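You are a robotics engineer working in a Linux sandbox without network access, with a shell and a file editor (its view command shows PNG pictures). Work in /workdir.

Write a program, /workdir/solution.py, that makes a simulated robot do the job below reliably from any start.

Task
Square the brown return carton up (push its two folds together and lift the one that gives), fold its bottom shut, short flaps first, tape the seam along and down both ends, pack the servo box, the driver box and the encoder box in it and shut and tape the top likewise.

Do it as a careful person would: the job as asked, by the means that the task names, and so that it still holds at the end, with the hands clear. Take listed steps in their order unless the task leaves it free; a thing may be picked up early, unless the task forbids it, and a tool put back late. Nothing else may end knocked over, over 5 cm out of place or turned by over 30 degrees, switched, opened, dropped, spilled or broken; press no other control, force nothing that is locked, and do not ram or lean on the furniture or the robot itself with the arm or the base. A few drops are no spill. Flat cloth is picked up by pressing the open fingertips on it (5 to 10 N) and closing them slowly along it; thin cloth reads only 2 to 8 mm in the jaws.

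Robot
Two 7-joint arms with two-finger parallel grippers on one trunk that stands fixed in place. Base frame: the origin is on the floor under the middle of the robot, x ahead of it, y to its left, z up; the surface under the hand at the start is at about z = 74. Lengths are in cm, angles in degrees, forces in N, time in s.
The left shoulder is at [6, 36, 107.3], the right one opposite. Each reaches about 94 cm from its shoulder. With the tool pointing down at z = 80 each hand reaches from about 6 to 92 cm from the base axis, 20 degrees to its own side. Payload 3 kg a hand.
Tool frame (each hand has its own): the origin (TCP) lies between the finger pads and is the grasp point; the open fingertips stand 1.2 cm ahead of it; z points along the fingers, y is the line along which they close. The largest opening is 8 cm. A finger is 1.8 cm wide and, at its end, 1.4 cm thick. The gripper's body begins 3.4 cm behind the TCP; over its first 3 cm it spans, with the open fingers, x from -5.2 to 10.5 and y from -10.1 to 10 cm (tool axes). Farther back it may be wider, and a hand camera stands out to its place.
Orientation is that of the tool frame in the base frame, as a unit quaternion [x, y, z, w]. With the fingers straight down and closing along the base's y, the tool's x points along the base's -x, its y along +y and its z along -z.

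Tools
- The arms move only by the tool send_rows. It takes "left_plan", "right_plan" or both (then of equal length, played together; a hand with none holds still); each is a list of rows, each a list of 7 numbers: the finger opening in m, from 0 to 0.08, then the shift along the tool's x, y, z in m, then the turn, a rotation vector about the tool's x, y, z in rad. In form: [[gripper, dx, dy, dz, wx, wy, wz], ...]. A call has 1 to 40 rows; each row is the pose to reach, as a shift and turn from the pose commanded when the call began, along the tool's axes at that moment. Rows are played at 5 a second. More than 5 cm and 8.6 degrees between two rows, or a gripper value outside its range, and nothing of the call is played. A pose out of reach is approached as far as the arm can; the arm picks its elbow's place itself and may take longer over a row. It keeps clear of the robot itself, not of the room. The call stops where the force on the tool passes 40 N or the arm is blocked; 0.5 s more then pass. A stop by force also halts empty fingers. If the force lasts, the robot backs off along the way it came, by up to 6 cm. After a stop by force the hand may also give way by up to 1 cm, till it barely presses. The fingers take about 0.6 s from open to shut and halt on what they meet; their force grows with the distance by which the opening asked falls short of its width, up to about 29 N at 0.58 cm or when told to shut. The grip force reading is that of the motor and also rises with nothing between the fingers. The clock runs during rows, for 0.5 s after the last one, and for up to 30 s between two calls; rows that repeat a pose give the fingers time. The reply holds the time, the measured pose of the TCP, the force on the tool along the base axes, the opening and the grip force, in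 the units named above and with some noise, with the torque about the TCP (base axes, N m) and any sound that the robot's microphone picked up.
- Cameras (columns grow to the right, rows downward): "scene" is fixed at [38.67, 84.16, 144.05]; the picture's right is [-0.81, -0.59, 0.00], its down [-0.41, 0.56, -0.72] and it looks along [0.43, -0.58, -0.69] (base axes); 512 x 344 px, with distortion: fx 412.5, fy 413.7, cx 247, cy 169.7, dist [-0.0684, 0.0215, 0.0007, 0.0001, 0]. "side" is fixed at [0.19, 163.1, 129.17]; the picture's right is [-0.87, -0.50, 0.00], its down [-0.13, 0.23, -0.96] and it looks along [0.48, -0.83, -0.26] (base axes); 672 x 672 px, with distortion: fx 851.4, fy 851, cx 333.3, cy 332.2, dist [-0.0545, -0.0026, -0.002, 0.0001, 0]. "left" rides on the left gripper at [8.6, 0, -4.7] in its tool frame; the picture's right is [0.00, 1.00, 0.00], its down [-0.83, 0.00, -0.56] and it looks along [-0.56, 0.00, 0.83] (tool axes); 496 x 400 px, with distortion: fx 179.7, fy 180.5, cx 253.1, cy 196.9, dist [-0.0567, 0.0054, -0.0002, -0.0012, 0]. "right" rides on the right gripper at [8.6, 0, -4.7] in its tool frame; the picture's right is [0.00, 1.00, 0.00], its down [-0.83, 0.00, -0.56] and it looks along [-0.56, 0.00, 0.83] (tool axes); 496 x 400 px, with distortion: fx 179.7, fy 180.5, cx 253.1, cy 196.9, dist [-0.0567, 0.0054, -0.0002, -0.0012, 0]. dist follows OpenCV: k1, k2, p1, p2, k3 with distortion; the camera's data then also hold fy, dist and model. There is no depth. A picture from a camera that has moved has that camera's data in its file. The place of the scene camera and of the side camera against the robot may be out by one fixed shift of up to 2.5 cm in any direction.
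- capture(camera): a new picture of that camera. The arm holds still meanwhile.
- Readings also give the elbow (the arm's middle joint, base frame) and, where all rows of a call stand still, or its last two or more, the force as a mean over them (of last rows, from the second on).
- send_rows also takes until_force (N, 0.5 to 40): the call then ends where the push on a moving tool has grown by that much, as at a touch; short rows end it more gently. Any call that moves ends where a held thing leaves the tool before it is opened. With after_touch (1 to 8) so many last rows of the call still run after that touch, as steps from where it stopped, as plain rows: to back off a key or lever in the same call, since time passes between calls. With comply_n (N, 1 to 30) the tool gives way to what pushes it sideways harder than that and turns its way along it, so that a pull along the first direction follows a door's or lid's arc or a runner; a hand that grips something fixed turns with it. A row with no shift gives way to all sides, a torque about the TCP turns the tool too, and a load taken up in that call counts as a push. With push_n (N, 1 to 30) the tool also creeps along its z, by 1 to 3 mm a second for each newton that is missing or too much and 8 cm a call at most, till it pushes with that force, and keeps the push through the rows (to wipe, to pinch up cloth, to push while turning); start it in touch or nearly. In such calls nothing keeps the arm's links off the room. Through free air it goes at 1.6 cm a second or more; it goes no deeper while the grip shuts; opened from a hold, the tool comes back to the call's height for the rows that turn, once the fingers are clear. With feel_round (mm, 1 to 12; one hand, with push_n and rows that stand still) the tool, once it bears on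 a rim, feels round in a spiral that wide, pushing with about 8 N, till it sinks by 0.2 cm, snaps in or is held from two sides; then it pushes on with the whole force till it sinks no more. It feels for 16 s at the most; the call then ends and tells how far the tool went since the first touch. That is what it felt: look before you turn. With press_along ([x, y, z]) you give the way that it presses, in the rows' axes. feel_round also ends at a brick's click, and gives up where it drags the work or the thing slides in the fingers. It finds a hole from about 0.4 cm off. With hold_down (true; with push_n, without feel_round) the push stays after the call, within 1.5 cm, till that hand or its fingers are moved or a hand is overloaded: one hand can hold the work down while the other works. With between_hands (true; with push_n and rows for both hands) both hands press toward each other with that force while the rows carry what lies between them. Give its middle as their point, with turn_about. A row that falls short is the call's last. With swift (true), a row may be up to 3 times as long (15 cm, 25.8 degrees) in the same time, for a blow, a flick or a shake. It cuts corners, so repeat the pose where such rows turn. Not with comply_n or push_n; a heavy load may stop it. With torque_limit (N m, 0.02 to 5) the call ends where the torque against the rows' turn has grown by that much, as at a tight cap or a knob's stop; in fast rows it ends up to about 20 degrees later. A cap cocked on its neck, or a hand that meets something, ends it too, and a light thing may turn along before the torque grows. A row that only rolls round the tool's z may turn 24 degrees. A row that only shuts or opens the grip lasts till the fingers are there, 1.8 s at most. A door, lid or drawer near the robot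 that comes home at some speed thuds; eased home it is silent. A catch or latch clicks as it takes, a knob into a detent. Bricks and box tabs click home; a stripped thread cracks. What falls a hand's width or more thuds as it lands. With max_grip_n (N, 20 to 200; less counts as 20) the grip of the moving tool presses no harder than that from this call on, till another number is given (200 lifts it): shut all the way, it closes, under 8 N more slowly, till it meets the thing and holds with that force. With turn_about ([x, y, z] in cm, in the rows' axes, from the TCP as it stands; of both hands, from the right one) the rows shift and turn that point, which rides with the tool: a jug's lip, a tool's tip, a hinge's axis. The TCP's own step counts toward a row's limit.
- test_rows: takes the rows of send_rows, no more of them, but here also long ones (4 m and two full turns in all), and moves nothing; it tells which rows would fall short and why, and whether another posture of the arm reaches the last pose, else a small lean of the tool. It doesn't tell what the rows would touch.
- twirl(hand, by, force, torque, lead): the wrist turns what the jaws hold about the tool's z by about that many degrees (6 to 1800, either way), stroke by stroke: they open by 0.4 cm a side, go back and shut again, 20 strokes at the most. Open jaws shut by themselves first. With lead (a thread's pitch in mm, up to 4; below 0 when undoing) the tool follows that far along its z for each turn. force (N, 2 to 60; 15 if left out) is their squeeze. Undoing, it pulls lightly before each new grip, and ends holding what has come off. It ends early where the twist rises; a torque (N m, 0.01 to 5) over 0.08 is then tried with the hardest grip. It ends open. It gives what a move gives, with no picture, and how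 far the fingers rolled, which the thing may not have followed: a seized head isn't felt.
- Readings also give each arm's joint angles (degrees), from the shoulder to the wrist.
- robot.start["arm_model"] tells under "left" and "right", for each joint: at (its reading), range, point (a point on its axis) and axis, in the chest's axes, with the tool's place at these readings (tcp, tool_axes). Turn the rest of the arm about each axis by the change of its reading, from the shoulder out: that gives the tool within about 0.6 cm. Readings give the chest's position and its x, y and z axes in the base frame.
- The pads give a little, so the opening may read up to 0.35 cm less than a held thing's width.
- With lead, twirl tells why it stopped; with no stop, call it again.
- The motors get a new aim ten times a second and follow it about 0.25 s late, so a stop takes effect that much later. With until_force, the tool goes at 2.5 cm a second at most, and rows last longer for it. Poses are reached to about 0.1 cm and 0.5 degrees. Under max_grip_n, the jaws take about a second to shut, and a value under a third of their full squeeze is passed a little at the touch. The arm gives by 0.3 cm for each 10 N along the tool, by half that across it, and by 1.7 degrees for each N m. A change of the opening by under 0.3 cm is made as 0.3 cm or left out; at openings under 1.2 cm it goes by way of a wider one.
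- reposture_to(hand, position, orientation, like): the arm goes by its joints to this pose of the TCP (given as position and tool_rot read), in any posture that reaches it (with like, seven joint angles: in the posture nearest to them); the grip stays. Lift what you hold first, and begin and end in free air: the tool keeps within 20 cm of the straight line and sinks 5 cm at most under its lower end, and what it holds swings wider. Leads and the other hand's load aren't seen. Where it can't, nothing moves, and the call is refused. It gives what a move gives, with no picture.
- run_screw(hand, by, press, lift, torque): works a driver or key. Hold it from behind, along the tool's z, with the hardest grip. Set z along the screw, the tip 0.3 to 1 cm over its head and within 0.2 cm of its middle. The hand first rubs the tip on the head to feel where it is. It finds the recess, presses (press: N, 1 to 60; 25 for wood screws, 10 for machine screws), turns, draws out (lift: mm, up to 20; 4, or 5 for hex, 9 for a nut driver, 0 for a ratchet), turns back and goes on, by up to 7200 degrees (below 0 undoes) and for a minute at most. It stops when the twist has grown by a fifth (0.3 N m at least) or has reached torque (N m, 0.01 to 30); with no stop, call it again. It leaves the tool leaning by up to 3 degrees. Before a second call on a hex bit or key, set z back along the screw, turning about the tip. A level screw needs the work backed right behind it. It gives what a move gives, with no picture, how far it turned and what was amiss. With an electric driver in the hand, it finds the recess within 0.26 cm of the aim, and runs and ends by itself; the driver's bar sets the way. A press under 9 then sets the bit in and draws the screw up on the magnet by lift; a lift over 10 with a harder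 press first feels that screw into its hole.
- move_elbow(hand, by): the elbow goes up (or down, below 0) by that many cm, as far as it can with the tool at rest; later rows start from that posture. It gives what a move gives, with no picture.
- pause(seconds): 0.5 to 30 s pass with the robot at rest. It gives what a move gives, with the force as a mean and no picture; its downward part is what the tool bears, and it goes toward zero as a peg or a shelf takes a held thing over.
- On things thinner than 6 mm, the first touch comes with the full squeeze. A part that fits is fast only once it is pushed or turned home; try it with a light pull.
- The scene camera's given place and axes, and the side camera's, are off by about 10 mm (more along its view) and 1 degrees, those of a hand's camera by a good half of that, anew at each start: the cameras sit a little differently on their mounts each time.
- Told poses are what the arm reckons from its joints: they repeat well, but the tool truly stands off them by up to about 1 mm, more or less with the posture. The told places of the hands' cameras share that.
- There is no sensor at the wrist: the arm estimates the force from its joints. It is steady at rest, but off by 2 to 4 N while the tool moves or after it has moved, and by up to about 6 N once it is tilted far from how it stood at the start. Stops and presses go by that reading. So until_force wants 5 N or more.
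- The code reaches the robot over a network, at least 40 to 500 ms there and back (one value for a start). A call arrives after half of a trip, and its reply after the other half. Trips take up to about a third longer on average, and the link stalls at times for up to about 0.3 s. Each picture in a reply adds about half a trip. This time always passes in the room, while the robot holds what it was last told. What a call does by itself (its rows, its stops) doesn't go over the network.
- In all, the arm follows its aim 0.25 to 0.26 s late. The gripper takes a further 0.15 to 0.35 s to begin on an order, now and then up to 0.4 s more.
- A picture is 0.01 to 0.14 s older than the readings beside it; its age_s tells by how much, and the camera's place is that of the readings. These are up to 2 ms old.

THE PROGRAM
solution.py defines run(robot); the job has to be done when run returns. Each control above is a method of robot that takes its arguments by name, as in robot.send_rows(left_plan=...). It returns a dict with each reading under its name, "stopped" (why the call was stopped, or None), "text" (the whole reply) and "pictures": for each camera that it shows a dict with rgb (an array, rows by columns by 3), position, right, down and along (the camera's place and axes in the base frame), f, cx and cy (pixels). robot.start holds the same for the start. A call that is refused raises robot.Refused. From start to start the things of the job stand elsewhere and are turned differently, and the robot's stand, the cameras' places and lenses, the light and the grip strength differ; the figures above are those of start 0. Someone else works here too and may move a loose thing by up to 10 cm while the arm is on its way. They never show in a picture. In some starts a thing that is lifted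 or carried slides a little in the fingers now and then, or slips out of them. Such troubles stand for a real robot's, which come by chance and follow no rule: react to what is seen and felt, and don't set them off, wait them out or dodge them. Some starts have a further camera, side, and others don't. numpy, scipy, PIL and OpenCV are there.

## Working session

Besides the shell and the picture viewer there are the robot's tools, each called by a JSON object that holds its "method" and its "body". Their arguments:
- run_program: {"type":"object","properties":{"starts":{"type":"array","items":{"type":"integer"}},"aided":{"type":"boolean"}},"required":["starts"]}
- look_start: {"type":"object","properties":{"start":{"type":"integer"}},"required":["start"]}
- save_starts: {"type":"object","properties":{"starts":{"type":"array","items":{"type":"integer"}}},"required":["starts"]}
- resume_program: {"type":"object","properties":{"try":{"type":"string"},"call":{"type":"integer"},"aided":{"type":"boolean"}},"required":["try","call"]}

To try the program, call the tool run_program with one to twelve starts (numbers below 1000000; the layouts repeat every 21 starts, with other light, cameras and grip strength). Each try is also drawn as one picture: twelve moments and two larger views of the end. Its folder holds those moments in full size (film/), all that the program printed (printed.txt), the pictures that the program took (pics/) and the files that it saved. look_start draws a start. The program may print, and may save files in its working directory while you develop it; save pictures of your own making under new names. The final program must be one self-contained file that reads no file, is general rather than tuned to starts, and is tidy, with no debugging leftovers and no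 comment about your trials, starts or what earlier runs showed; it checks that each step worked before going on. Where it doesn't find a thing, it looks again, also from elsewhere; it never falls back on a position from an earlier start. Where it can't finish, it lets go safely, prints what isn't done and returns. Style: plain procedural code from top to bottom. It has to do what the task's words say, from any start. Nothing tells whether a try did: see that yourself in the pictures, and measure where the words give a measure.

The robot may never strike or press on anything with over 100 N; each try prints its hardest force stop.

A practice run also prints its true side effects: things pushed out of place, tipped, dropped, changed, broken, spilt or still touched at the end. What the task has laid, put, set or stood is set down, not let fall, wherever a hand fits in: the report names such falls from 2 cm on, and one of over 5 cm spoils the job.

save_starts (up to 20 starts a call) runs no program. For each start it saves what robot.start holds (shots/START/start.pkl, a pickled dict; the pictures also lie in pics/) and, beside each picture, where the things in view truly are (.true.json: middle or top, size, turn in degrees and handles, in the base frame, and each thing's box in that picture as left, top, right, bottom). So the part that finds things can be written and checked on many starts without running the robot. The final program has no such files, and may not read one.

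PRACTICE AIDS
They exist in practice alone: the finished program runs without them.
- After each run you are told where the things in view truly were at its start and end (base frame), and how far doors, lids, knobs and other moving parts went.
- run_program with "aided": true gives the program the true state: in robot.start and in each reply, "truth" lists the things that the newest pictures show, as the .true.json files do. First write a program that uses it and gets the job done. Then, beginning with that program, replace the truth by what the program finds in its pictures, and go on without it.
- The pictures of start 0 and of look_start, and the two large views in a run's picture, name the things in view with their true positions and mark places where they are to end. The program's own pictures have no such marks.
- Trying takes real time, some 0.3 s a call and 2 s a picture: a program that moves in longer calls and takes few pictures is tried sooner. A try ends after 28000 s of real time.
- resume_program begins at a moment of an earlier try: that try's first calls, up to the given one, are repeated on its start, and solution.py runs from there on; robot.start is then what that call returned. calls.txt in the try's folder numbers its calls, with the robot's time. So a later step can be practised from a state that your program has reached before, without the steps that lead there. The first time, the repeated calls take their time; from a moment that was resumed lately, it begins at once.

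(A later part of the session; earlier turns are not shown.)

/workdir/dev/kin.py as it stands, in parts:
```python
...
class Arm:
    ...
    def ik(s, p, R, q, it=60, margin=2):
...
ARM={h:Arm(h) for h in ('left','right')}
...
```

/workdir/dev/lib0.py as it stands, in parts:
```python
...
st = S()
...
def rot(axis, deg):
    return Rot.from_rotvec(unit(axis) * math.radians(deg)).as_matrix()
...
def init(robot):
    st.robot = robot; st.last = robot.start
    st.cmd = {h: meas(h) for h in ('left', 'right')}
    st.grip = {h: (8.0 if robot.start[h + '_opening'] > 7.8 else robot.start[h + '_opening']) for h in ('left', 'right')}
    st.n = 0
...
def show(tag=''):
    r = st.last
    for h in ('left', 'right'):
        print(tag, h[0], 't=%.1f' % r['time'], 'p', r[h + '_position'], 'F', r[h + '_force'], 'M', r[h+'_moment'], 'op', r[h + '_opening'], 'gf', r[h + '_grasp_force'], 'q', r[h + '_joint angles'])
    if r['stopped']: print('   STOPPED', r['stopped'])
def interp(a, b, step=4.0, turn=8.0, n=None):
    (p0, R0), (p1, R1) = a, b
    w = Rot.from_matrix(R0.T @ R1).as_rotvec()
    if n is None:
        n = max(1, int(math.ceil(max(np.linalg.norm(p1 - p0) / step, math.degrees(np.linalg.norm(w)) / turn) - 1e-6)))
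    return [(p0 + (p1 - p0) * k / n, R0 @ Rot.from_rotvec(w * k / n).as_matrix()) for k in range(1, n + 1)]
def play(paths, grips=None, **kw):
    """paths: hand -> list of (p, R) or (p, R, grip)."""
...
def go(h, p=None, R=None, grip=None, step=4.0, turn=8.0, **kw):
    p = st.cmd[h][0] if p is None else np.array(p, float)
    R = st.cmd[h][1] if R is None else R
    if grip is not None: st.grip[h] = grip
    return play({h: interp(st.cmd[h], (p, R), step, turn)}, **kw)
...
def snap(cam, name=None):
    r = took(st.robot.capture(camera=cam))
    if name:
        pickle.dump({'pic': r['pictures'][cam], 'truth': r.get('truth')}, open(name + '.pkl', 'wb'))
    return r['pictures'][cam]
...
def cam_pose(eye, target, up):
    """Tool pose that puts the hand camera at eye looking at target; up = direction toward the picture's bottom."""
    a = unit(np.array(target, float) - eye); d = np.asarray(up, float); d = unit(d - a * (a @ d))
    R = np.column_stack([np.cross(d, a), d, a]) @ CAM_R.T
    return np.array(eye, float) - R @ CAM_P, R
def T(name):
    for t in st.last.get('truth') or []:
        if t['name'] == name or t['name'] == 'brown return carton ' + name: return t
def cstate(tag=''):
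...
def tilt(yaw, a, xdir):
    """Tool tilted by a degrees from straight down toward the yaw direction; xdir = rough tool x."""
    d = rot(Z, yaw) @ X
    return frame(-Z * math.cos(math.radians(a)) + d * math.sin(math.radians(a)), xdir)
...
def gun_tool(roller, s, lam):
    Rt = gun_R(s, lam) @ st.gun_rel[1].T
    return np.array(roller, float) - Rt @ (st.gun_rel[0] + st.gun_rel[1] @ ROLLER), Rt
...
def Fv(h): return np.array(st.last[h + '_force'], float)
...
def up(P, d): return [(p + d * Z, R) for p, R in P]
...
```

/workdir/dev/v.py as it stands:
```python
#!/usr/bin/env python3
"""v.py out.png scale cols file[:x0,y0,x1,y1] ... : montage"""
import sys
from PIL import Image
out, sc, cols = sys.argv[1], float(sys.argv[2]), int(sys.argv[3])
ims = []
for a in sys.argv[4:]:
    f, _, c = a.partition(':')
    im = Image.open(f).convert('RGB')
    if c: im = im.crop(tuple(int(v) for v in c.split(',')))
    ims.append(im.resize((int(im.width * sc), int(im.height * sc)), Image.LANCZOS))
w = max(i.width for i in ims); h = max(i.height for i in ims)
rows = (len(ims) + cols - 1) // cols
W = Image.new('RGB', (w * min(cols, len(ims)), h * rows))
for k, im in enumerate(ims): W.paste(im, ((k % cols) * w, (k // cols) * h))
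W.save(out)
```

View /workdir/view/b.png

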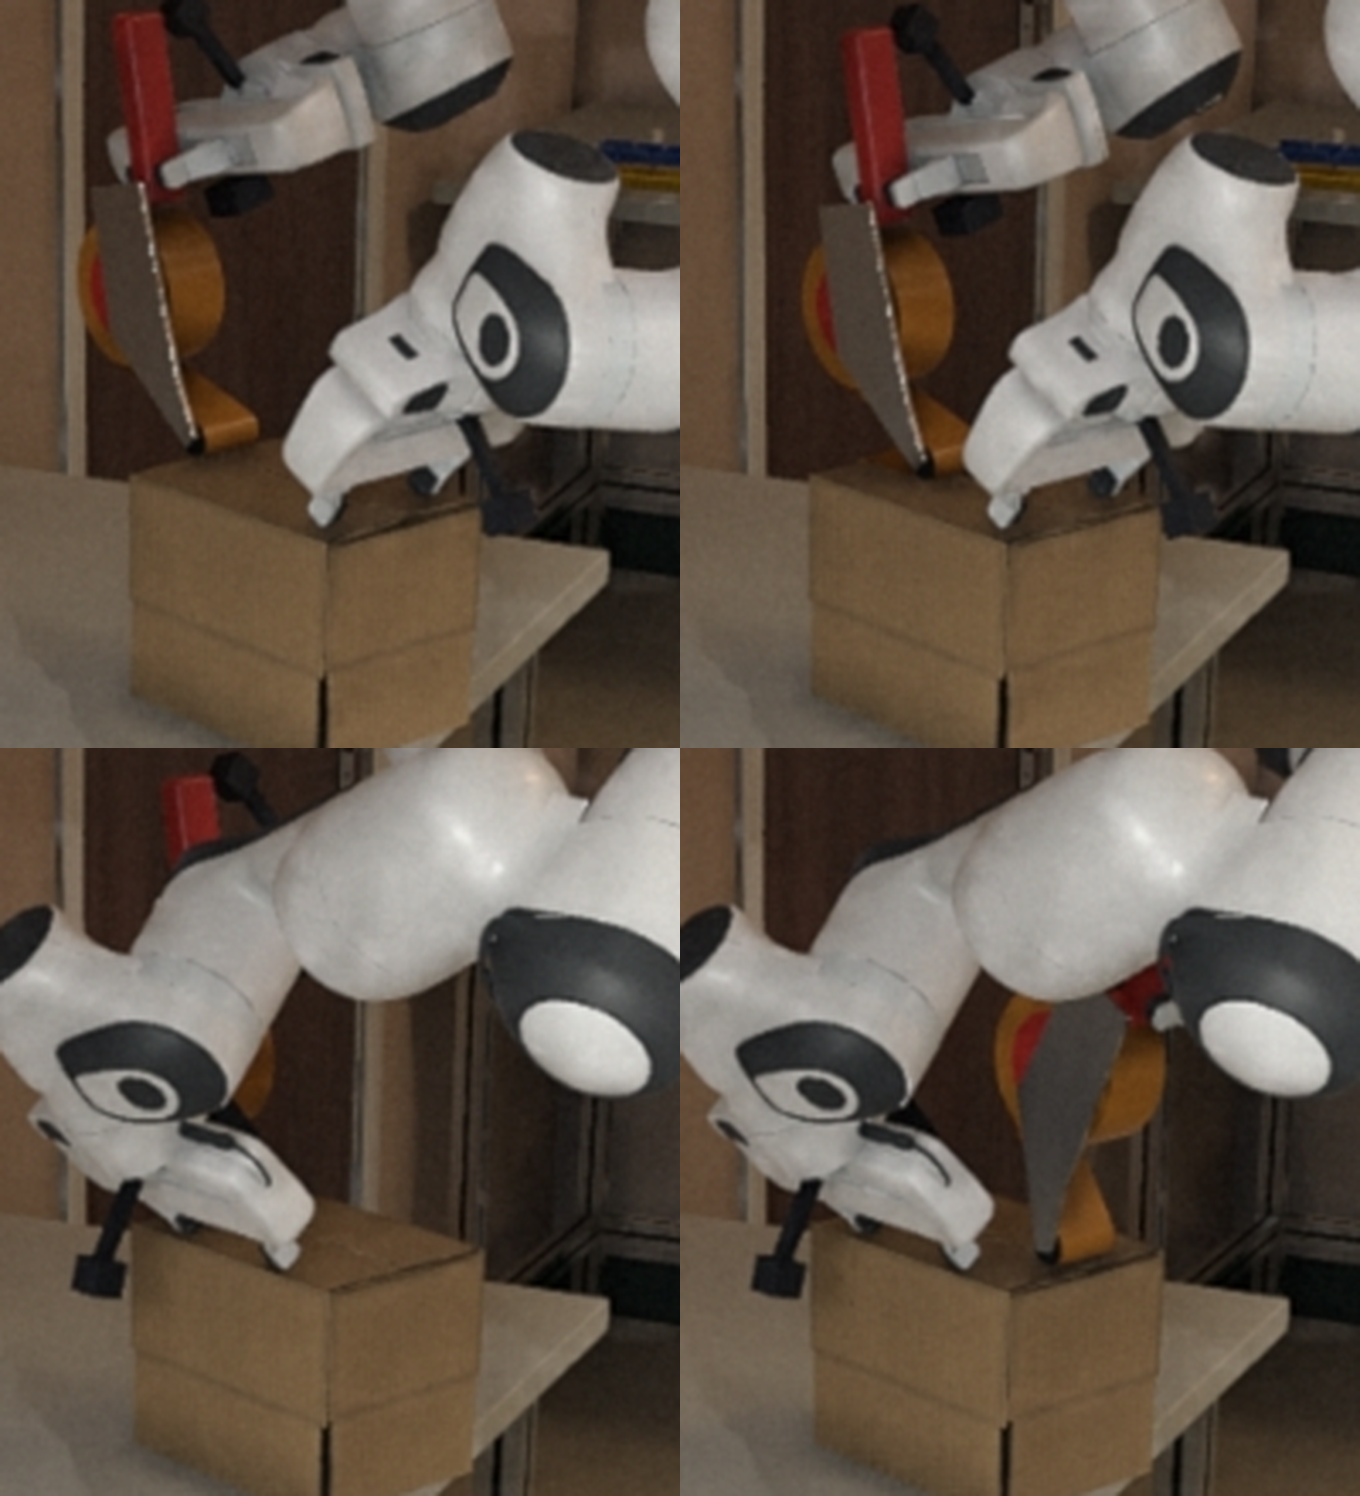

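```bash
cd /workdir; cat >> dev/lib0.py <<'E'
def look(h, eye, target, upv, name=None):
    go(h, *cam_pose(np.array(eye, float), np.array(target, float), upv)); return snap(h, name)
E
cat > dev/e19.py <<'E'
def run(robot):
    init(robot); st.grip['right'] = 0; st.grip['left'] = 8; H = 'right'
    C = np.array([68.0, 7.5, 90.6]); s = rot(Z, 155) @ X; w = np.cross(Z, s)
    go(H, st.cmd[H][0] + 4 * Z, step=1); cstate('up'); snap('side')
    go(H, st.cmd[H][0] + [5, -25, 0])
    go('left', st.cmd['left'][0] + 12 * Z); cstate(); snap('side')
    look('left', C + 17 * Z - 3 * w, C, w)
    look('left', C + 12 * Z - 16 * s - 5 * w, C - 8 * s, w); snap('scene')
E
cat dev/lib0.py dev/e19.py > solution.py; tail -1 runs/028_start6/calls.txt
```

```text
177 459.4 s capture
```

{"method": "resume_program", "body": {"try": "028_start6", "call": 177, "aided": true}}

```text
start 6: the program ran to its end; ended at 474 s after 10 calls; force stops 0; side effects: pk gun is still touched; picture: runs/029_start6/film.png
truly, at the start (base frame, cm): brown return carton middle [73.8, 34.0, 74.2], turned -99.0 degrees; servo box middle [65.6, 67.5, 76.1], turned 174.0 degrees; brown return carton inside top [69.9, 34.6, 81.3], turned -99.0 degrees; driver box middle [84.7, 67.3, 75.5], turned -116.0 degrees; encoder box middle [74.3, -18.6, 75.7], turned 60.0 degrees; brown return carton right bottom flap middle [63.5, 18.5, 74.4], turned to -0.0 degrees (shut 90.0, open 0.0); brown return carton back bottom flap middle [63.5, 21.5, 75.1], turned to 0.0 degrees (shut 90.0, open 0.0); brown return carton back wall middle [71.6, 20.2, 75.1], turned to 178.0 degrees (shut 90.0, open 0.0); brown return carton back top flap middle [79.6, 18.9, 75.1], turned to 0.0 degrees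 (shut 90.0, open 0.0); brown return carton front bottom flap middle [65.8, 35.3, 74.2], turned to 0.0 degrees (shut 90.0, open 0.0); red tape gun middle [82.2, -1.8, 76.9], turned 3.0 degrees; brown return carton left bottom flap middle [66.6, 38.2, 74.8], turned to 0.0 degrees (shut 90.0, open 0.0)
truly, at the end (base frame, cm): brown return carton middle [64.9, 1.1, 85.6], turned -25.0 degrees; servo box middle [65.6, 67.5, 76.1], turned 174.0 degrees; brown return carton inside top [67.9, 7.6, 89.6], turned -25.0 degrees; driver box middle [84.7, 67.3, 75.5], turned -116.0 degrees; encoder box middle [74.3, -18.6, 75.7], turned 60.0 degrees; red tape gun middle [62.7, -12.7, 110.7], turned -23.0 degrees; brown return carton front bottom flap middle [66.4, 4.4, 90.2], turned to 89.9 degrees (shut 90.0, open 0.0); brown return carton right bottom flap middle [73.8, 4.8, 89.8], turned to 89.7 degrees (shut 90.0, open 0.0); brown return carton back bottom flap middle [69.2, 11.0, 90.2], turned to 90.0 degrees (shut 90.0, open 0.0); brown return carton left bottom flap middle [61.8, 10.5, 89.8], turned to 89.7 degrees (shut 90.0, open 0.0); brown return carton right wall middle [77.0, 3.4, 85.6], turned to 90.9 degrees (shut 90.0, open 0.0); brown return carton back wall middle [70.7, 14.3, 85.6], turned to 89.1 degrees (shut 90.0, open 0.0); brown return carton left wall middle [58.6, 12.0, 85.6], turned to 90.9 degrees (shut 90.0, open 0.0); brown return carton front top flap middle [64.9, 1.2, 77.5], turned to 0.5 degrees (shut 90.0, open 0.0); brown return carton back top flap middle [70.7, 14.3, 77.5], turned to -0.1 degrees (shut 90.0, open 0.0); brown return carton left top flap middle [58.6, 12.0, 77.9], turned to -0.0 degrees (shut 90.0, open 0.0)
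truly, parts that move: brown return carton right bottom flap turns from 90 (shut) to 0 (open) degrees: -0 at the start, -0 to 89.8 on the way, 89.7 at the end; brown return carton back bottom flap turns from 90 (shut) to 0 (open) degrees: 0 at the start, 0 to 90.1 on the way, 90 at the end; brown return carton back wall turns from 90 (shut) to 0 (open) degrees: 178 at the start, 88.9 to 178 on the way, 89.1 at the end; brown return carton back top flap turns from 90 (shut) to 0 (open) degrees: 0 at the start, -1.1 to 0 on the way, -0.1 at the end; brown return carton front bottom flap turns from 90 (shut) to 0 (open) degrees: 0 at the start, 0 to 89.9 on the way, 89.9 at the end; brown return carton left bottom flap turns from 90 (shut) to 0 (open) degrees: 0 at the start, 0 to 89.8 on the way, 89.7 at the end; brown return carton left wall turns from 90 (shut) to 0 (open) degrees: 91.1 at the start, 90.9 to 91.1 on the way, 90.9 at the end; brown return carton left top flap turns from 90 (shut) to 0 (open) degrees: -0 at the start, -0 to -0 on the way, -0 at the end
up bbf=90 fbf=90 lbf=90 lw=91 rbf=90 rw=91 | FL [-3.8, -1.0, 13.1] FR [-0.7, -1.7, -2.9]
 bbf=90 fbf=90 lbf=90 lw=91 rbf=90 rw=91 | FL [1.0, -2.2, -1.1] FR [-1.2, -2.7, -2.9]
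   stopped: stopped in row 3 (left hand): the arm was blocked; the commanded pose is now the measured one
```

```bash
cd /workdir; P=runs/029_start6/pics; ls $P; python3 dev/v.py view/a.png 1.4 2 $(ls $P/*left.png | tail -2) $(ls $P/*side.png | tail -1):200,50,696,450 $(ls $P/*scene.png | tail -1)
```

```text
227_left.json
227_left.png
229_side.json
229_side.png
232_side.json
232_side.png
234_left.json
234_left.png
236_left.json
236_left.png
237_scene.json
237_scene.png
```

View /workdir/view/a.png

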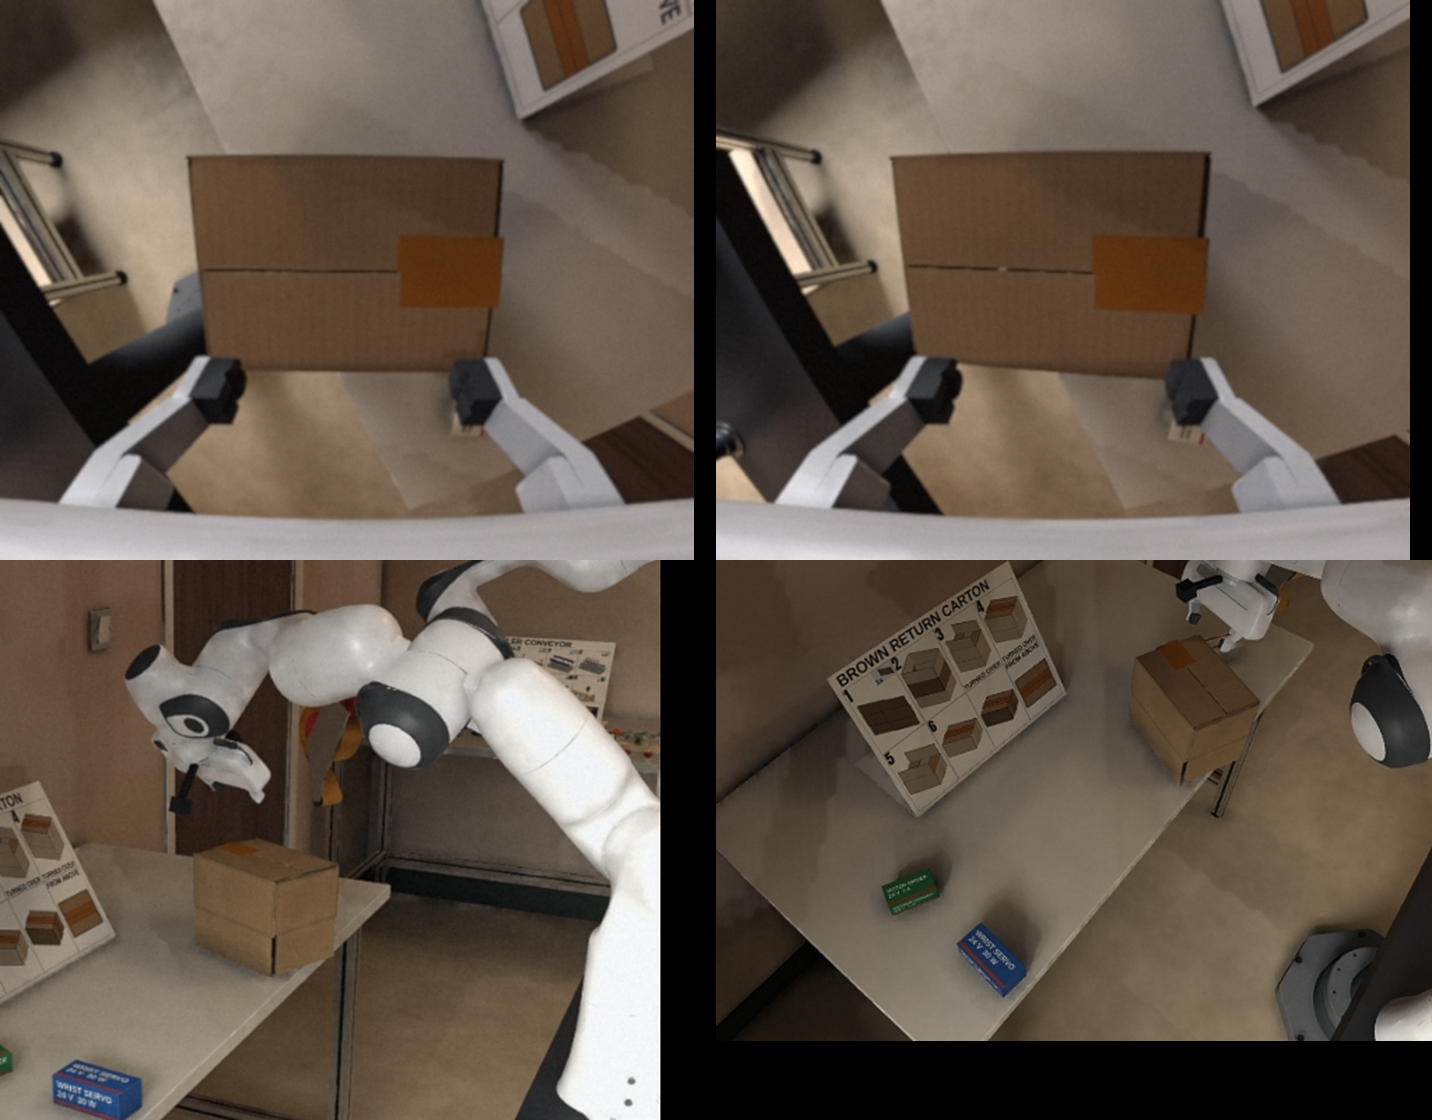

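```bash
cd /workdir
cat > /tmp/k1.py <<'E'
exec(open('/workdir/dev/kin.py').read())
Rg = rot(Y, 15) @ np.column_stack([-X, Y, -Z])
c = -Rg@np.array([-4.3,-1.8,0])
st.gun_rel=(c,Rg)
A=ARM['right']
def trial(cx,cy,sa,top):
    s=rot(Z,sa)@X; C=np.array([cx,cy,top])
    P=[(C+5*Z,20),(C-s*13+Z*3,0),(C-s*12.5-6*Z,0),(C-s*11.5+Z,0),(C+1.1*Z,20),(C+s*10+1.1*Z,55),(C+s*11.5-6*Z,58),(C+s*11.5-6*Z,40)]
    poses=[gun_tool(p,s,l) for p,l in P]
    q,e,a=A.ik(*poses[0],[10,15,20,110,100,40,35]); p0,R0=poses[0]; out=[]; qs=[]
    for p,R in poses[1:]:
        e_=0; mn=999
        for pp,RR in interp((p0,R0),(p,R),4,8):
            q,e,a=A.ik(pp,RR,q,it=12); e_=max(e_,e+a*.3); mn=min(mn,np.minimum(q-A.rng[:,0],A.rng[:,1]-q).min())
        p0,R0=p,R; qs.append(q); out.append('%.1f/%.0f'%(e_,mn))
    return '%s %s %s %s '%(cx,cy,sa,top)+' '.join(out)+'  %s %s'%(qs[1].round(0),qs[5].round(0))
from multiprocessing import Pool
L=[(69,b,c,t) for b in (-5,5,12,20) for c in (160,170,180,190) for t in (90.6,84.3)]
with Pool(2) as p: print('\n'.join(p.starmap(trial,L)))
E
time python3 /tmp/k1.py
```

```text
69 -5 160 90.6 0.0/47 0.0/50 0.0/51 0.0/56 0.0/11 0.0/4 0.0/8  [ 5. 44.  6. 77. 88. 55. 63.] [ 28.   5.  12. 146. 160.  54. -50.]
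69 -5 160 84.3 0.0/53 0.0/49 0.0/54 0.0/51 0.0/9 0.0/4 0.0/8  [ 4. 50.  9. 76. 89. 54. 57.] [ 23.  16.  16. 145. 160.  62. -56.]
69 -5 170 90.6 0.0/42 0.0/45 0.0/46 0.0/55 0.0/26 0.0/23 0.0/25  [ 7. 52.  5. 64. 81. 65. 68.] [ 24.   2.   9. 151. 140.  60. -42.]
69 -5 170 84.3 0.0/48 0.0/42 0.0/46 0.0/58 0.0/26 0.0/23 0.0/27  [ 6. 57.  6. 63. 81. 64. 64.] [ 18.  14.  13. 149. 141.  66. -50.]
69 -5 180 90.6 4.4/24 0.0/29 0.0/39 0.0/52 0.0/24 0.0/21 0.0/24  [ 7. 65.  7. 42. 72. 75. 76.] [ 17.   1.   6. 153. 120.  68. -36.]
69 -5 180 84.3 0.0/29 0.0/28 0.0/34 0.0/51 0.0/24 0.0/24 0.0/26  [ 7. 71.  6. 40. 73. 75. 73.] [ 12.  13.   9. 150. 121.  71. -45.]
69 -5 190 90.6 11.8/24 30.8/13 24.8/15 0.0/34 0.0/26 0.0/24 0.0/26  [ 5. 86. 53. 30. 22. 88. 90.] [-14.   4.  26. 150. 100.  75. -33.]
69 -5 190 84.3 8.9/24 31.0/7 5.6/16 0.0/31 0.0/27 0.0/27 0.0/29  [ 7. 92. 53. 30. 22. 88. 86.] [-17.  17.  29. 147.  98.  71. -42.]
69 5 160 90.6 0.0/43 0.0/46 0.0/47 0.0/51 1.1/2 3.8/2 1.9/2  [12. 49.  9. 69. 88. 46. 66.] [ 42.  15.   8. 132. 162.  49. -55.]
69 5 160 84.3 0.0/49 0.0/44 0.0/48 0.0/45 1.8/2 3.7/2 2.0/2  [11. 55. 11. 68. 89. 46. 60.] [ 29.  25.  20. 131. 162.  55. -62.]
69 5 170 90.6 0.0/35 0.0/39 0.0/41 0.0/51 0.0/20 0.0/13 0.0/17  [14. 59.  6. 53. 80. 58. 74.] [ 32.  11.  12. 139. 151.  53. -46.]
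69 5 170 84.3 0.0/40 0.0/34 0.0/39 0.0/52 0.0/17 0.0/12 0.0/16  [14. 65.  7. 51. 81. 57. 69.] [ 26.  21.  17. 137. 152.  59. -53.]
69 5 180 90.6 20.4/23 25.6/18 21.9/17 0.0/41 0.0/34 0.0/31 0.0/33  [11. 81. 33. 30. 44. 68. 89.] [ 13.   9.  24. 143. 132.  59. -40.]
69 5 180 84.3 22.4/18 25.3/14 8.2/20 0.0/39 0.0/34 0.0/33 0.0/36  [ 7. 77. 30. 33. 49. 63. 80.] [  7.  21.  28. 140. 131.  60. -50.]
69 5 190 90.6 31.2/19 31.5/12 30.6/14 7.6/21 0.0/33 0.0/31 0.0/33  [13. 87. 58. 30. 16. 84. 93.] [ -9.  10.  37. 143. 111.  64. -35.]
69 5 190 84.3 30.1/15 31.3/7 38.1/7 1.2/19 0.0/34 0.0/34 0.0/36  [13. 92. 57. 30. 16. 83. 89.] [-12.  23.  38. 140. 110.  61. -45.]
69 12 160 90.6 0.0/37 0.0/41 0.0/42 0.0/49 3.3/2 6.2/2 4.3/2  [18. 56.  9. 59. 86. 41. 71.] [ 57.  22.  -2. 120. 162.  44. -56.]
69 12 160 84.3 0.0/44 0.0/38 0.0/42 0.0/43 4.3/2 6.1/2 4.4/2  [17. 61. 11. 57. 87. 41. 66.] [ 33.  32.  21. 119. 162.  50. -67.]
69 12 170 90.6 3.4/24 11.5/24 0.0/31 0.0/45 0.0/13 0.0/7 0.0/11  [17. 73. 18. 31. 63. 52. 86.] [ 37.  18.  14. 128. 157.  48. -50.]
69 12 170 84.3 11.9/23 6.5/18 0.0/27 0.0/44 0.0/11 0.0/7 0.0/10  [17. 81. 22. 30. 60. 52. 83.] [ 29.  27.  21. 127. 157.  53. -57.]
69 12 180 90.6 38.5/16 36.5/11 24.0/18 0.0/30 0.0/33 0.0/27 0.0/31  [19. 88. 45. 30. 27. 68. 96.] [  9.  17.  36. 133. 137.  50. -45.]
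69 12 180 84.3 37.0/12 35.7/10 30.8/10 0.0/27 0.0/32 0.0/28 0.0/31  [12. 86. 49. 30. 28. 61. 88.] [  4.  29.  39. 131. 136.  51. -55.]
69 12 190 90.6 42.1/15 51.2/8 48.6/10 6.0/21 0.0/41 0.0/38 0.0/41  [22. 91. 63. 30. 11. 87. 95.] [ -8.  18.  45. 136. 117.  54. -38.]
69 12 190 84.3 49.2/7 49.7/4 48.7/6 25.8/12 0.0/43 0.0/42 0.0/44  [23. 95. 63. 30. 11. 86. 92.] [-13.  33.  49. 132. 114.  49. -49.]
69 20 160 90.6 11.6/17 4.6/22 0.0/28 0.0/42 4.4/2 8.0/2 5.9/2  [24. 72. 15. 32. 68. 36. 88.] [ 81.  34. -24. 104. 162.  37. -47.]
69 20 160 84.3 5.3/24 6.5/18 0.0/26 0.0/41 6.1/2 8.1/2 6.3/2  [24. 81. 21. 30. 63. 35. 86.] [ 41.  40.  19. 104. 162.  44. -71.]
69 20 170 90.6 23.0/16 17.8/19 26.9/14 0.0/27 0.0/7 0.3/2 0.0/5  [13. 72. 41. 41. 38. 40. 91.] [ 42.  26.  14. 114. 162.  41. -54.]
69 20 170 84.3 18.2/20 18.5/14 33.1/8 0.0/26 0.0/5 0.1/2 0.0/5  [20. 85. 38. 30. 38. 45. 91.] [ 33.  36.  23. 112. 162.  46. -62.]
69 20 180 90.6 49.3/10 42.2/10 42.4/11 13.0/20 0.0/28 0.0/22 0.0/26  [24. 89. 60. 30. 12. 67. 98.] [ 14.  27.  39. 120. 142.  42. -51.]
69 20 180 84.3 48.2/8 47.4/3 47.0/6 31.1/11 0.0/27 0.0/22 0.0/26  [27. 96. 60. 30. 14. 68. 95.] [ 11.  38.  41. 118. 142.  44. -60.]
69 20 190 90.6 55.7/10 56.7/8 48.1/11 28.3/17 0.0/51 0.0/44 0.0/48  [27. 91. 65. 30.  8. 88. 97.] [ -6.  31.  54. 124. 120.  41. -44.]
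69 20 190 84.3 39.2/14 51.0/5 49.8/8 45.3/9 0.0/45 0.0/45 0.0/49  [26. 94. 67. 30.  8. 86. 93.] [ -5.  42.  51. 121. 119.  40. -53.]
real	0m2.015s
user	0m3.298s
sys	0m0.113s
```

```bash
cd /workdir; cat > dev/e20.py <<'E'
def run(robot):
    init(robot); st.grip['right'] = 0; st.grip['left'] = 8; H = 'right'
    c = np.array([-4.1, 1.7, 1.12]); st.gun_rel = (c, rot(Y, 14.6) @ np.column_stack([-X, Y, -Z]))
    C0 = np.array([67.9, 7.6, 90.6]); C = np.array([69.0, 3.0, 90.6]); s = rot(Z, 168) @ X; w = np.cross(Z, s)
    go(H, st.cmd[H][0] + 4 * Z, step=1)
    pl, Rl = st.cmd['left']; pl = pl - 0.15 * Z
    play({'left': [(C0 + (C - C0) * u + rot(Z, 13 * u) @ (pl - C0), rot(Z, 13 * u) @ Rl) for u in np.linspace(0, 1, 8)]}); snap('side'); cstate('moved'); print(T('inside top'))
    go(H, *gun_tool(C - 6 * s + 3 * Z, s, 10)); go(H, *gun_tool(C - 6 * s + 2.2 * Z, s, 10)); F0 = Fv(H); show()
    def df(tag):
        F = Fv(H) - F0; M = np.array(st.last['right_moment']); cstate('%s Fs %.1f Fw %.1f Fz %.1f Mw %.2f op %.2f' % (tag, F @ s, F @ w, F[2], M @ w, st.last['right_opening'])); return F
    def mv(x, z, lam, step=0.6):
        go(H, *gun_tool(C + x * s + z * Z, s, lam), step=step, turn=4); return df('x %.1f z %.1f l %d' % (x, z, lam))
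    for z in np.arange(1.7, 0.3, -0.15):
        if mv(-6, z, 10)[2] > 7: break
    for x in (-4, -2, 0, 3, 6, 9, 10.2): mv(x, z, 10)
    snap('side')
    mv(11, 1.6, 15); mv(12.3, 1.0, 58); mv(12.3, -0.8, 58); show(); F0 = Fv(H)
    for x in np.arange(12, 10, -0.25):
        if mv(x, -0.8, 58) @ s > 4.5: break
    for z in (-2, -3, -4, -5, -6, -7): mv(x, z, 58)
    snap('side'); show()
    for l in (52, 47, 43, 40, 37): mv(x, z, l)
    snap('side')
    for k in range(1, 8): mv(x + 2 * k, z, l, step=1)
    snap('side'); snap('scene'); show()
E
cat dev/lib0.py dev/e20.py > solution.py
```

```text
(no output)
```

{"method": "resume_program", "body": {"try": "028_start6", "call": 177, "aided": true}}

```text
start 6: the program ran to its end; ended at 527 s after 46 calls; force stops 0; side effects: pk carton back bottom is still touched; pk gun is still touched; picture: runs/030_start6/film.png
truly, at the start (base frame, cm): brown return carton middle [73.8, 34.0, 74.2], turned -99.0 degrees; servo box middle [65.6, 67.5, 76.1], turned 174.0 degrees; brown return carton inside top [69.9, 34.6, 81.3], turned -99.0 degrees; driver box middle [84.7, 67.3, 75.5], turned -116.0 degrees; encoder box middle [74.3, -18.6, 75.7], turned 60.0 degrees; brown return carton right bottom flap middle [63.5, 18.5, 74.4], turned to -0.0 degrees (shut 90.0, open 0.0); brown return carton back bottom flap middle [63.5, 21.5, 75.1], turned to 0.0 degrees (shut 90.0, open 0.0); brown return carton back wall middle [71.6, 20.2, 75.1], turned to 178.0 degrees (shut 90.0, open 0.0); brown return carton back top flap middle [79.6, 18.9, 75.1], turned to 0.0 degrees (shut 90.0, open 0.0); brown return carton front bottom flap middle [65.8, 35.3, 74.2], turned to 0.0 degrees (shut 90.0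, open 0.0); red tape gun middle [82.2, -1.8, 76.9], turned 3.0 degrees; brown return carton left bottom flap middle [66.6, 38.2, 74.8], turned to 0.0 degrees (shut 90.0, open 0.0)
truly, at the end (base frame, cm): servo box middle [65.6, 67.5, 76.1], turned 174.0 degrees; brown return carton inside top [69.4, 3.1, 89.6], turned -12.0 degrees; driver box middle [84.7, 67.3, 75.5], turned -116.0 degrees; brown return carton back bottom flap middle [69.8, 6.7, 90.1], turned to 90.1 degrees (shut 90.0, open 0.0); brown return carton back wall middle [70.6, 10.2, 85.5], turned to 89.1 degrees (shut 90.0, open 0.0); red tape gun middle [40.1, 8.9, 97.3], turned -16.0 degrees; brown return carton left bottom flap middle [62.8, 4.6, 89.8], turned to 89.7 degrees (shut 90.0, open 0.0); brown return carton front bottom flap middle [68.6, -0.4, 90.2], turned to 89.7 degrees (shut 90.0, open 0.0); brown return carton left wall middle [59.3, 5.2, 85.6], turned to 90.9 degrees (shut 90.0, open 0.0); brown return carton back top flap middle [70.7, 10.8, 77.5], turned to -11.7 degrees (shut 90.0, open 0.0); brown return carton left top flap middle [59.3, 5.1, 77.8], turned to -0.0 degrees (shut 90.0, open 0.0); carton leaflet middle [104.0, 34.4, 87.3], turned -93.0 degrees
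truly, parts that move: brown return carton right bottom flap turns from 90 (shut) to 0 (open) degrees: -0 at the start, -0 to -0 on the way, -0 at the end; brown return carton back bottom flap turns from 90 (shut) to 0 (open) degrees: 0 at the start, 0 to 90.1 on the way, 90.1 at the end; brown return carton back wall turns from 90 (shut) to 0 (open) degrees: 178 at the start, 89.1 to 178 on the way, 89.1 at the end; brown return carton back top flap turns from 90 (shut) to 0 (open) degrees: 0 at the start, -13.5 to 0 on the way, -11.7 at the end; brown return carton front bottom flap turns from 90 (shut) to 0 (open) degrees: 0 at the start, 0 to 89.9 on the way, 89.7 at the end; brown return carton left bottom flap turns from 90 (shut) to 0 (open) degrees: 0 at the start, 0 to 89.8 on the way, 89.7 at the end; brown return carton left wall turns from 90 (shut) to 0 (open) degrees: 90.9 at the start, 90.9 to 90.9 on the way, 90.9 at the end; brown return carton left top flap turns from 90 (shut) to 0 (open) degrees: -0 at the start, -0 to -0 on the way, -0 at the end
]
x 11.5 z -6.0 l 58 Fs 5.4 Fw 1.1 Fz -0.7 Mw -0.97 op 2.26 bbf=90 btf=-13 fbf=90 lbf=90 lw=91 | FL [2.1, 0.6, 13.4] FR [-5.5, -1.4, -1.4]
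x 11.5 z -7.0 l 58 Fs 6.5 Fw 0.7 Fz 0.3 Mw -1.07 op 2.26 bbf=90 btf=-13 fbf=90 lbf=90 lw=91 | FL [2.2, 0.6, 13.0] FR [-6.5, -0.7, -0.4]
 l t=507.2 p [70.65, 9.45, 91.74] F [2.2, 0.6, 13.0] M [-0.15, 0.36, 0.01] op 7.95 gf 0.0 q [-24.9, 49.6, 49.4, 94.1, 6.0, 48.5, -93.7]
 r t=507.2 p [44.69, 8.07, 95.93] F [-6.5, -0.7, -0.4] M [0.14, 1.06, -0.34] op 2.26 gf 27.8 q [15.4, 12.1, 27.5, 139.7, 151.7, 53.1, -49.7]
x 11.5 z -7.0 l 52 Fs 4.8 Fw 1.1 Fz -4.1 Mw -0.75 op 2.26 bbf=90 btf=-13 fbf=90 lbf=90 lw=91 | FL [2.0, 0.8, 13.2] FR [-4.9, -1.5, -4.8]
x 11.5 z -7.0 l 47 Fs 1.9 Fw 1.5 Fz -1.9 Mw -0.63 op 2.26 bbf=90 btf=-13 fbf=90 lbf=90 lw=91 | FL [1.9, 0.9, 13.3] FR [-2.2, -2.5, -2.6]
x 11.5 z -7.0 l 43 Fs 9.4 Fw 1.3 Fz 0.4 Mw -0.97 op 2.26 bbf=90 btf=-13 fbf=90 lbf=90 lw=91 | FL [4.4, -0.1, 12.3] FR [-9.5, -0.7, -0.3]
x 11.5 z -7.0 l 40 Fs 13.6 Fw 2.1 Fz 3.1 Mw -0.97 op 2.26 bbf=90 btf=-12 fbf=90 lbf=90 lw=91 | FL [7.0, -0.8, 11.8] FR [-13.7, -0.6, 2.4]
x 11.5 z -7.0 l 37 Fs 17.2 Fw 1.7 Fz 9.5 Mw -1.16 op 2.27 bbf=90 btf=-12 fbf=90 lbf=90 lw=91 | FL [9.3, -1.1, 11.1] FR [-17.2, 0.5, 8.8]
x 13.5 z -7.0 l 37 Fs -0.2 Fw 0.5 Fz 0.1 Mw -0.47 op 2.26 bbf=90 btf=-12 fbf=90 lbf=90 lw=91 | FL [5.9, -0.5, 12.9] FR [0.1, -1.9, -0.6]
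x 15.5 z -7.0 l 37 Fs -0.1 Fw 1.7 Fz -2.2 Mw -0.46 op 2.26 bbf=90 btf=-12 fbf=90 lbf=90 lw=91 | FL [5.9, -0.8, 12.8] FR [-0.3, -3.1, -2.9]
   >> heard: snap
x 17.5 z -7.0 l 37 Fs -1.1 Fw 0.3 Fz -2.4 Mw -0.46 op 2.26 bbf=90 btf=-12 fbf=90 lbf=90 lw=91 | FL [5.3, -0.7, 12.9] FR [1.0, -1.9, -3.1]
x 19.5 z -7.0 l 37 Fs 1.9 Fw 1.1 Fz -1.5 Mw -0.40 op 2.26 bbf=90 btf=-12 fbf=90 lbf=90 lw=91 | FL [5.3, -0.4, 12.6] FR [-2.1, -2.1, -2.2]
x 21.5 z -7.0 l 37 Fs 1.0 Fw 1.7 Fz -3.0 Mw -0.34 op 2.26 bbf=90 btf=-12 fbf=90 lbf=90 lw=91 | FL [4.4, -0.3, 13.4] FR [-1.3, -2.9, -3.7]
x 23.5 z -7.0 l 37 Fs 1.1 Fw 2.8 Fz -2.5 Mw -0.41 op 2.26 bbf=90 btf=-12 fbf=90 lbf=90 lw=91 | FL [4.9, -0.2, 12.8] FR [-1.7, -3.9, -3.2]
x 25.5 z -7.0 l 37 Fs 0.9 Fw 0.5 Fz -2.1 Mw -0.34 op 2.26 bbf=90 btf=-12 fbf=90 lbf=90 lw=91 | FL [4.8, -0.2, 12.7] FR [-1.0, -1.7, -2.8]
 l t=525.5 p [70.75, 9.47, 91.77] F [4.8, -0.2, 12.7] M [-0.22, 0.24, 0.17] op 7.94 gf 0.1 q [-24.9, 49.6, 49.4, 94.1, 6.1, 48.3, -93.6]
 r t=525.5 p [36.29, 9.84, 99.79] F [-1.0, -1.7, -2.8] M [0.37, 0.27, -0.37] op 2.26 gf 28.0 q [18.8, -1.3, 34.4, 146.1, 157.4, 45.7, -24.4]
```

```bash
cd /workdir; head -42 runs/030_start6/printed.txt | cut -c1-175; cat > dev/e21.py <<'E'
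def run(robot):
    init(robot); st.grip['right'] = 0; st.grip['left'] = 8; H = 'right'
    C = np.array([69.0, 3.0, 90.6]); s = rot(Z, 168) @ X; w = np.cross(Z, s)
    go(H, st.cmd[H][0] + [5, -30, 8])
    go('left', st.cmd['left'][0] + 12 * Z); cstate()
    look('left', C + 17 * Z - 3 * w, C, w)
    look('left', C + 9 * Z + 20 * s - 8 * w, C + 10 * s - 4 * Z, -s); snap('scene')
E
cat dev/lib0.py dev/e21.py > solution.py; tail -1 runs/030_start6/calls.txt
```

```text
moved bbf=90 btf=-14 fbf=90 lbf=90 lw=91 | FL [-0.5, 4.2, 13.3] FR [-0.9, -2.4, -2.6]
None
   >> the left forearm leant on something, up to 12 N
 l t=468.0 p [70.64, 9.47, 91.74] F [1.7, 1.3, 13.3] M [-0.14, 0.36, -0.05] op 7.95 gf 0.1 q [-24.9, 49.6, 49.4, 94.0, 6.0, 48.7, -93.8]
 r t=468.0 p [75.15, 1.7, 110.99] F [-0.8, -1.4, -1.2] M [0.12, 0.48, -0.29] op 2.21 gf 28.4 q [7.7, 30.5, 16.8, 88.8, 87.0, 47.2, 54.4]
x -6.0 z 1.7 l 10 Fs -1.0 Fw 0.5 Fz 0.0 Mw -0.32 op 2.21 bbf=90 btf=-13 fbf=90 lbf=90 lw=91 | FL [1.4, 1.6, 13.4] FR [0.1, -2.1, -1.2]
x -6.0 z 1.6 l 10 Fs -1.0 Fw 0.3 Fz 0.1 Mw -0.33 op 2.21 bbf=90 btf=-13 fbf=90 lbf=90 lw=91 | FL [1.5, 1.3, 13.1] FR [0.1, -1.9, -1.1]
x -6.0 z 1.4 l 10 Fs -1.8 Fw 0.5 Fz 2.6 Mw -0.35 op 2.21 bbf=90 btf=-13 fbf=90 lbf=90 lw=91 | FL [1.6, 1.5, 13.3] FR [0.8, -2.3, 1.4]
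   >> heard: rip
x -6.0 z 1.3 l 10 Fs -1.8 Fw 0.6 Fz 6.6 Mw -0.33 op 2.21 bbf=90 btf=-13 fbf=90 lbf=90 lw=91 | FL [2.2, 1.3, 12.8] FR [0.8, -2.4, 5.4]
x -6.0 z 1.1 l 10 Fs -1.4 Fw 0.4 Fz 8.3 Mw -0.28 op 2.21 bbf=90 btf=-13 fbf=90 lbf=90 lw=91 | FL [2.4, 1.3, 12.7] FR [0.5, -2.1, 7.1]
   >> heard: rip
x -4.0 z 1.1 l 10 Fs -1.8 Fw 0.5 Fz 9.1 Mw -0.20 op 2.21 bbf=90 btf=-13 fbf=90 lbf=90 lw=91 | FL [2.2, 0.9, 12.6] FR [0.8, -2.3, 7.9]
   >> heard: rip
x -2.0 z 1.1 l 10 Fs -2.0 Fw -0.3 Fz 8.0 Mw -0.12 op 2.21 bbf=90 btf=-13 fbf=90 lbf=90 lw=91 | FL [2.2, 1.1, 12.9] FR [1.2, -1.5, 6.8]
   >> heard: rip
x 0.0 z 1.1 l 10 Fs -3.6 Fw 0.9 Fz 7.2 Mw -0.16 op 2.21 bbf=90 btf=-13 fbf=90 lbf=90 lw=91 | FL [2.4, 0.8, 12.3] FR [2.5, -3.0, 6.0]
   >> heard: rip
x 3.0 z 1.1 l 10 Fs -1.8 Fw 0.4 Fz 7.9 Mw -0.17 op 2.21 bbf=90 btf=-13 fbf=90 lbf=90 lw=91 | FL [2.1, 0.9, 12.4] FR [0.9, -2.2, 6.7]
   >> heard: rip
x 6.0 z 1.1 l 10 Fs -2.1 Fw 1.9 Fz 7.6 Mw 0.02 op 2.21 bbf=90 btf=-13 fbf=90 lbf=90 lw=91 | FL [2.4, 0.8, 12.3] FR [0.9, -3.7, 6.4]
   >> heard: rip
x 9.0 z 1.1 l 10 Fs -0.5 Fw 0.8 Fz 9.3 Mw 0.08 op 2.21 bbf=90 btf=-13 fbf=90 lbf=90 lw=91 | FL [2.6, 0.8, 12.2] FR [-0.5, -2.3, 8.1]
x 10.2 z 1.1 l 10 Fs -1.3 Fw 1.9 Fz 9.5 Mw -0.09 op 2.21 bbf=90 btf=-14 fbf=90 lbf=90 lw=91 | FL [2.4, 0.7, 12.3] FR [0.1, -3.5, 8.3]
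x 11.0 z 1.6 l 15 Fs 0.6 Fw 0.0 Fz -0.5 Mw -0.32 op 2.21 bbf=90 btf=-13 fbf=90 lbf=90 lw=91 | FL [1.3, 1.5, 13.4] FR [-1.4, -1.3, -1.7]
   >> heard: rip
x 12.3 z 1.0 l 58 Fs 0.4 Fw 1.1 Fz 0.6 Mw -0.60 op 2.26 bbf=90 btf=-13 fbf=90 lbf=90 lw=91 | FL [2.1, 0.5, 13.0] FR [-1.4, -2.4, -0.6]
x 12.3 z -0.8 l 58 Fs -0.8 Fw -0.2 Fz 0.5 Mw -0.63 op 2.26 bbf=90 btf=-13 fbf=90 lbf=90 lw=91 | FL [1.8, 1.0, 13.0] FR [0.0, -1.4, -0.7]
 l t=495.9 p [70.65, 9.45, 91.74] F [1.8, 1.0, 13.0] M [-0.17, 0.36, 0.02] op 7.95 gf 0.1 q [-24.9, 49.6, 49.4, 94.1, 6.0, 48.5, -93.7]
 r t=495.9 p [43.98, 8.29, 102.1] F [0.0, -1.4, -0.7] M [0.17, 0.61, 0.01] op 2.26 gf 27.9 q [15.8, 2.0, 29.2, 140.6, 151.8, 47.3, -43.0]
x 12.0 z -0.8 l 58 Fs 0.6 Fw -1.0 Fz -1.3 Mw -0.64 op 2.26 bbf=90 btf=-13 fbf=90 lbf=90 lw=91 | FL [2.1, 0.8, 12.9] FR [-0.4, -0.3, -2.0]
x 11.8 z -0.8 l 58 Fs 1.2 Fw -1.1 Fz -1.6 Mw -0.48 op 2.26 bbf=90 btf=-13 fbf=90 lbf=90 lw=91 | FL [1.7, 0.9, 13.1] FR [-0.9, -0.1, -2.3]
x 11.5 z -0.8 l 58 Fs 4.8 Fw -0.7 Fz -1.5 Mw -0.79 op 2.26 bbf=90 btf=-13 fbf=90 lbf=90 lw=91 | FL [2.1, 0.6, 12.9] FR [-4.5, 0.3, -2.2]
x 11.5 z -2.0 l 58 Fs 4.8 Fw -0.2 Fz -0.5 Mw -0.86 op 2.26 bbf=90 btf=-13 fbf=90 lbf=90 lw=91 | FL [2.0, 0.8, 12.8] FR [-4.7, -0.2, -1.2]
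x 11.5 z -3.0 l 58 Fs 5.7 Fw 0.6 Fz 0.1 Mw -0.81 op 2.26 bbf=90 btf=-13 fbf=90 lbf=90 lw=91 | FL [2.1, 0.7, 12.9] FR [-5.7, -0.8, -0.6]
x 11.5 z -4.0 l 58 Fs 5.0 Fw 2.3 Fz -1.3 Mw -0.78 op 2.26 bbf=90 btf=-13 fbf=90 lbf=90 lw=91 | FL [2.1, 1.1, 13.0] FR [-5.4, -2.6, -2.0]
x 11.5 z -5.0 l 58 Fs 5.2 Fw 2.2 Fz -0.4 Mw -0.94 op 2.26 bbf=90 btf=-13 fbf=90 lbf=90 lw=91 | FL [2.1, 0.8, 13.2] FR [-5.5, -2.5, -1.1]
x 11.5 z -6.0 l 58 Fs 5.4 Fw 1.1 Fz -0.7 Mw -0.97 op 2.26 bbf=90 btf=-13 fbf=90 lbf=90 lw=91 | FL [2.1, 0.6, 13.4] FR [-5.5, -1.4, -1.4]
x 11.5 z -7.0 l 58 Fs 6.5 Fw 0.7 Fz 0.3 Mw -1.07 op 2.26 bbf=90 btf=-13 fbf=90 lbf=90 lw=91 | FL [2.2, 0.6, 13.0] FR [-6.5, -0.7, -0.4]
 l t=507.2 p [70.65, 9.45, 91.74] F [2.2, 0.6, 13.0] M [-0.15, 0.36, 0.01] op 7.95 gf 0.0 q [-24.9, 49.6, 49.4, 94.1, 6.0, 48.5, -93.7]
 r t=507.2 p [44.69, 8.07, 95.93] F [-6.5, -0.7, -0.4] M [0.14, 1.06, -0.34] op 2.26 gf 27.8 q [15.4, 12.1, 27.5, 139.7, 151.7, 53.1, -49.7]
x 11.5 z -7.0 l 52 Fs 4.8 Fw 1.1 Fz -4.1 Mw -0.75 op 2.26 bbf=90 btf=-13 fbf=90 lbf=90 lw=91 | FL [2.0, 0.8, 13.2] FR [-4.9, -1.5, -4.8]
223 526.6 s capture
```

{"method": "resume_program", "body": {"try": "030_start6", "call": 223, "aided": true}}

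```text
start 6: the program ran to its end; ended at 541 s after 7 calls; force stops 0; side effects: pk gun is still touched; picture: runs/031_start6/film.png
truly, at the start (base frame, cm): brown return carton middle [73.8, 34.0, 74.2], turned -99.0 degrees; servo box middle [65.6, 67.5, 76.1], turned 174.0 degrees; brown return carton inside top [69.9, 34.6, 81.3], turned -99.0 degrees; driver box middle [84.7, 67.3, 75.5], turned -116.0 degrees; encoder box middle [74.3, -18.6, 75.7], turned 60.0 degrees; brown return carton right bottom flap middle [63.5, 18.5, 74.4], turned to -0.0 degrees (shut 90.0, open 0.0); brown return carton back bottom flap middle [63.5, 21.5, 75.1], turned to 0.0 degrees (shut 90.0, open 0.0); brown return carton back wall middle [71.6, 20.2, 75.1], turned to 178.0 degrees (shut 90.0, open 0.0); brown return carton back top flap middle [79.6, 18.9, 75.1], turned to 0.0 degrees (shut 90.0, open 0.0); brown return carton front bottom flap middle [65.8, 35.3, 74.2], turned to 0.0 degrees (shut 90.0, open 0.0); red tape gun middle [82.2, -1.8, 76.9], turned 3.0 degrees; brown return carton left bottom flap middle [66.6, 38.2, 74.8], turned to 0.0 degrees (shut 90.0, open 0.0)
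truly, at the end (base frame, cm): brown return carton middle [67.7, -3.9, 85.6], turned -12.0 degrees; servo box middle [65.6, 67.5, 76.1], turned 174.0 degrees; brown return carton inside top [69.2, 3.1, 89.6], turned -12.0 degrees; driver box middle [84.7, 67.3, 75.5], turned -116.0 degrees; red tape gun middle [45.1, -21.1, 105.3], turned -16.0 degrees; brown return carton left bottom flap middle [62.6, 4.5, 89.8], turned to 89.7 degrees (shut 90.0, open 0.0); brown return carton left wall middle [59.1, 5.2, 85.6], turned to 90.9 degrees (shut 90.0, open 0.0); brown return carton back bottom flap middle [69.7, 6.7, 90.2], turned to 90.1 degrees (shut 90.0, open 0.0); brown return carton back wall middle [70.4, 10.2, 85.6], turned to 89.1 degrees (shut 90.0, open 0.0); brown return carton front bottom flap middle [68.5, -0.4, 90.2], turned to 89.7 degrees (shut 90.0, open 0.0); brown return carton left top flap middle [59.1, 5.2, 77.9], turned to -0.0 degrees (shut 90.0, open 0.0); brown return carton back top flap middle [70.4, 10.2, 77.5], turned to -0.3 degrees (shut 90.0, open 0.0); brown return carton front top flap middle [67.8, -3.9, 77.5], turned to 0.7 degrees (shut 90.0, open 0.0)
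truly, parts that move: brown return carton right bottom flap turns from 90 (shut) to 0 (open) degrees: -0 at the start, -0 to 89.7 on the way, 89.7 at the end; brown return carton back bottom flap turns from 90 (shut) to 0 (open) degrees: 0 at the start, 0 to 90.1 on the way, 90.1 at the end; brown return carton back wall turns from 90 (shut) to 0 (open) degrees: 178 at the start, 89.1 to 178 on the way, 89.1 at the end; brown return carton back top flap turns from 90 (shut) to 0 (open) degrees: 0 at the start, -13.5 to 0 on the way, -0.3 at the end; brown return carton front bottom flap turns from 90 (shut) to 0 (open) degrees: 0 at the start, 0 to 89.9 on the way, 89.7 at the end; brown return carton left bottom flap turns from 90 (shut) to 0 (open) degrees: 0 at the start, 0 to 89.8 on the way, 89.7 at the end; brown return carton left wall turns from 90 (shut) to 0 (open) degrees: 90.9 at the start, 90.9 to 90.9 on the way, 90.9 at the end; brown return carton left top flap turns from 90 (shut) to 0 (open) degrees: -0 at the start, -0 to -0 on the way, -0 at the end
 bbf=90 fbf=90 lbf=90 lw=91 | FL [-0.2, -2.8, -0.2] FR [-2.6, -2.4, -1.0]
```

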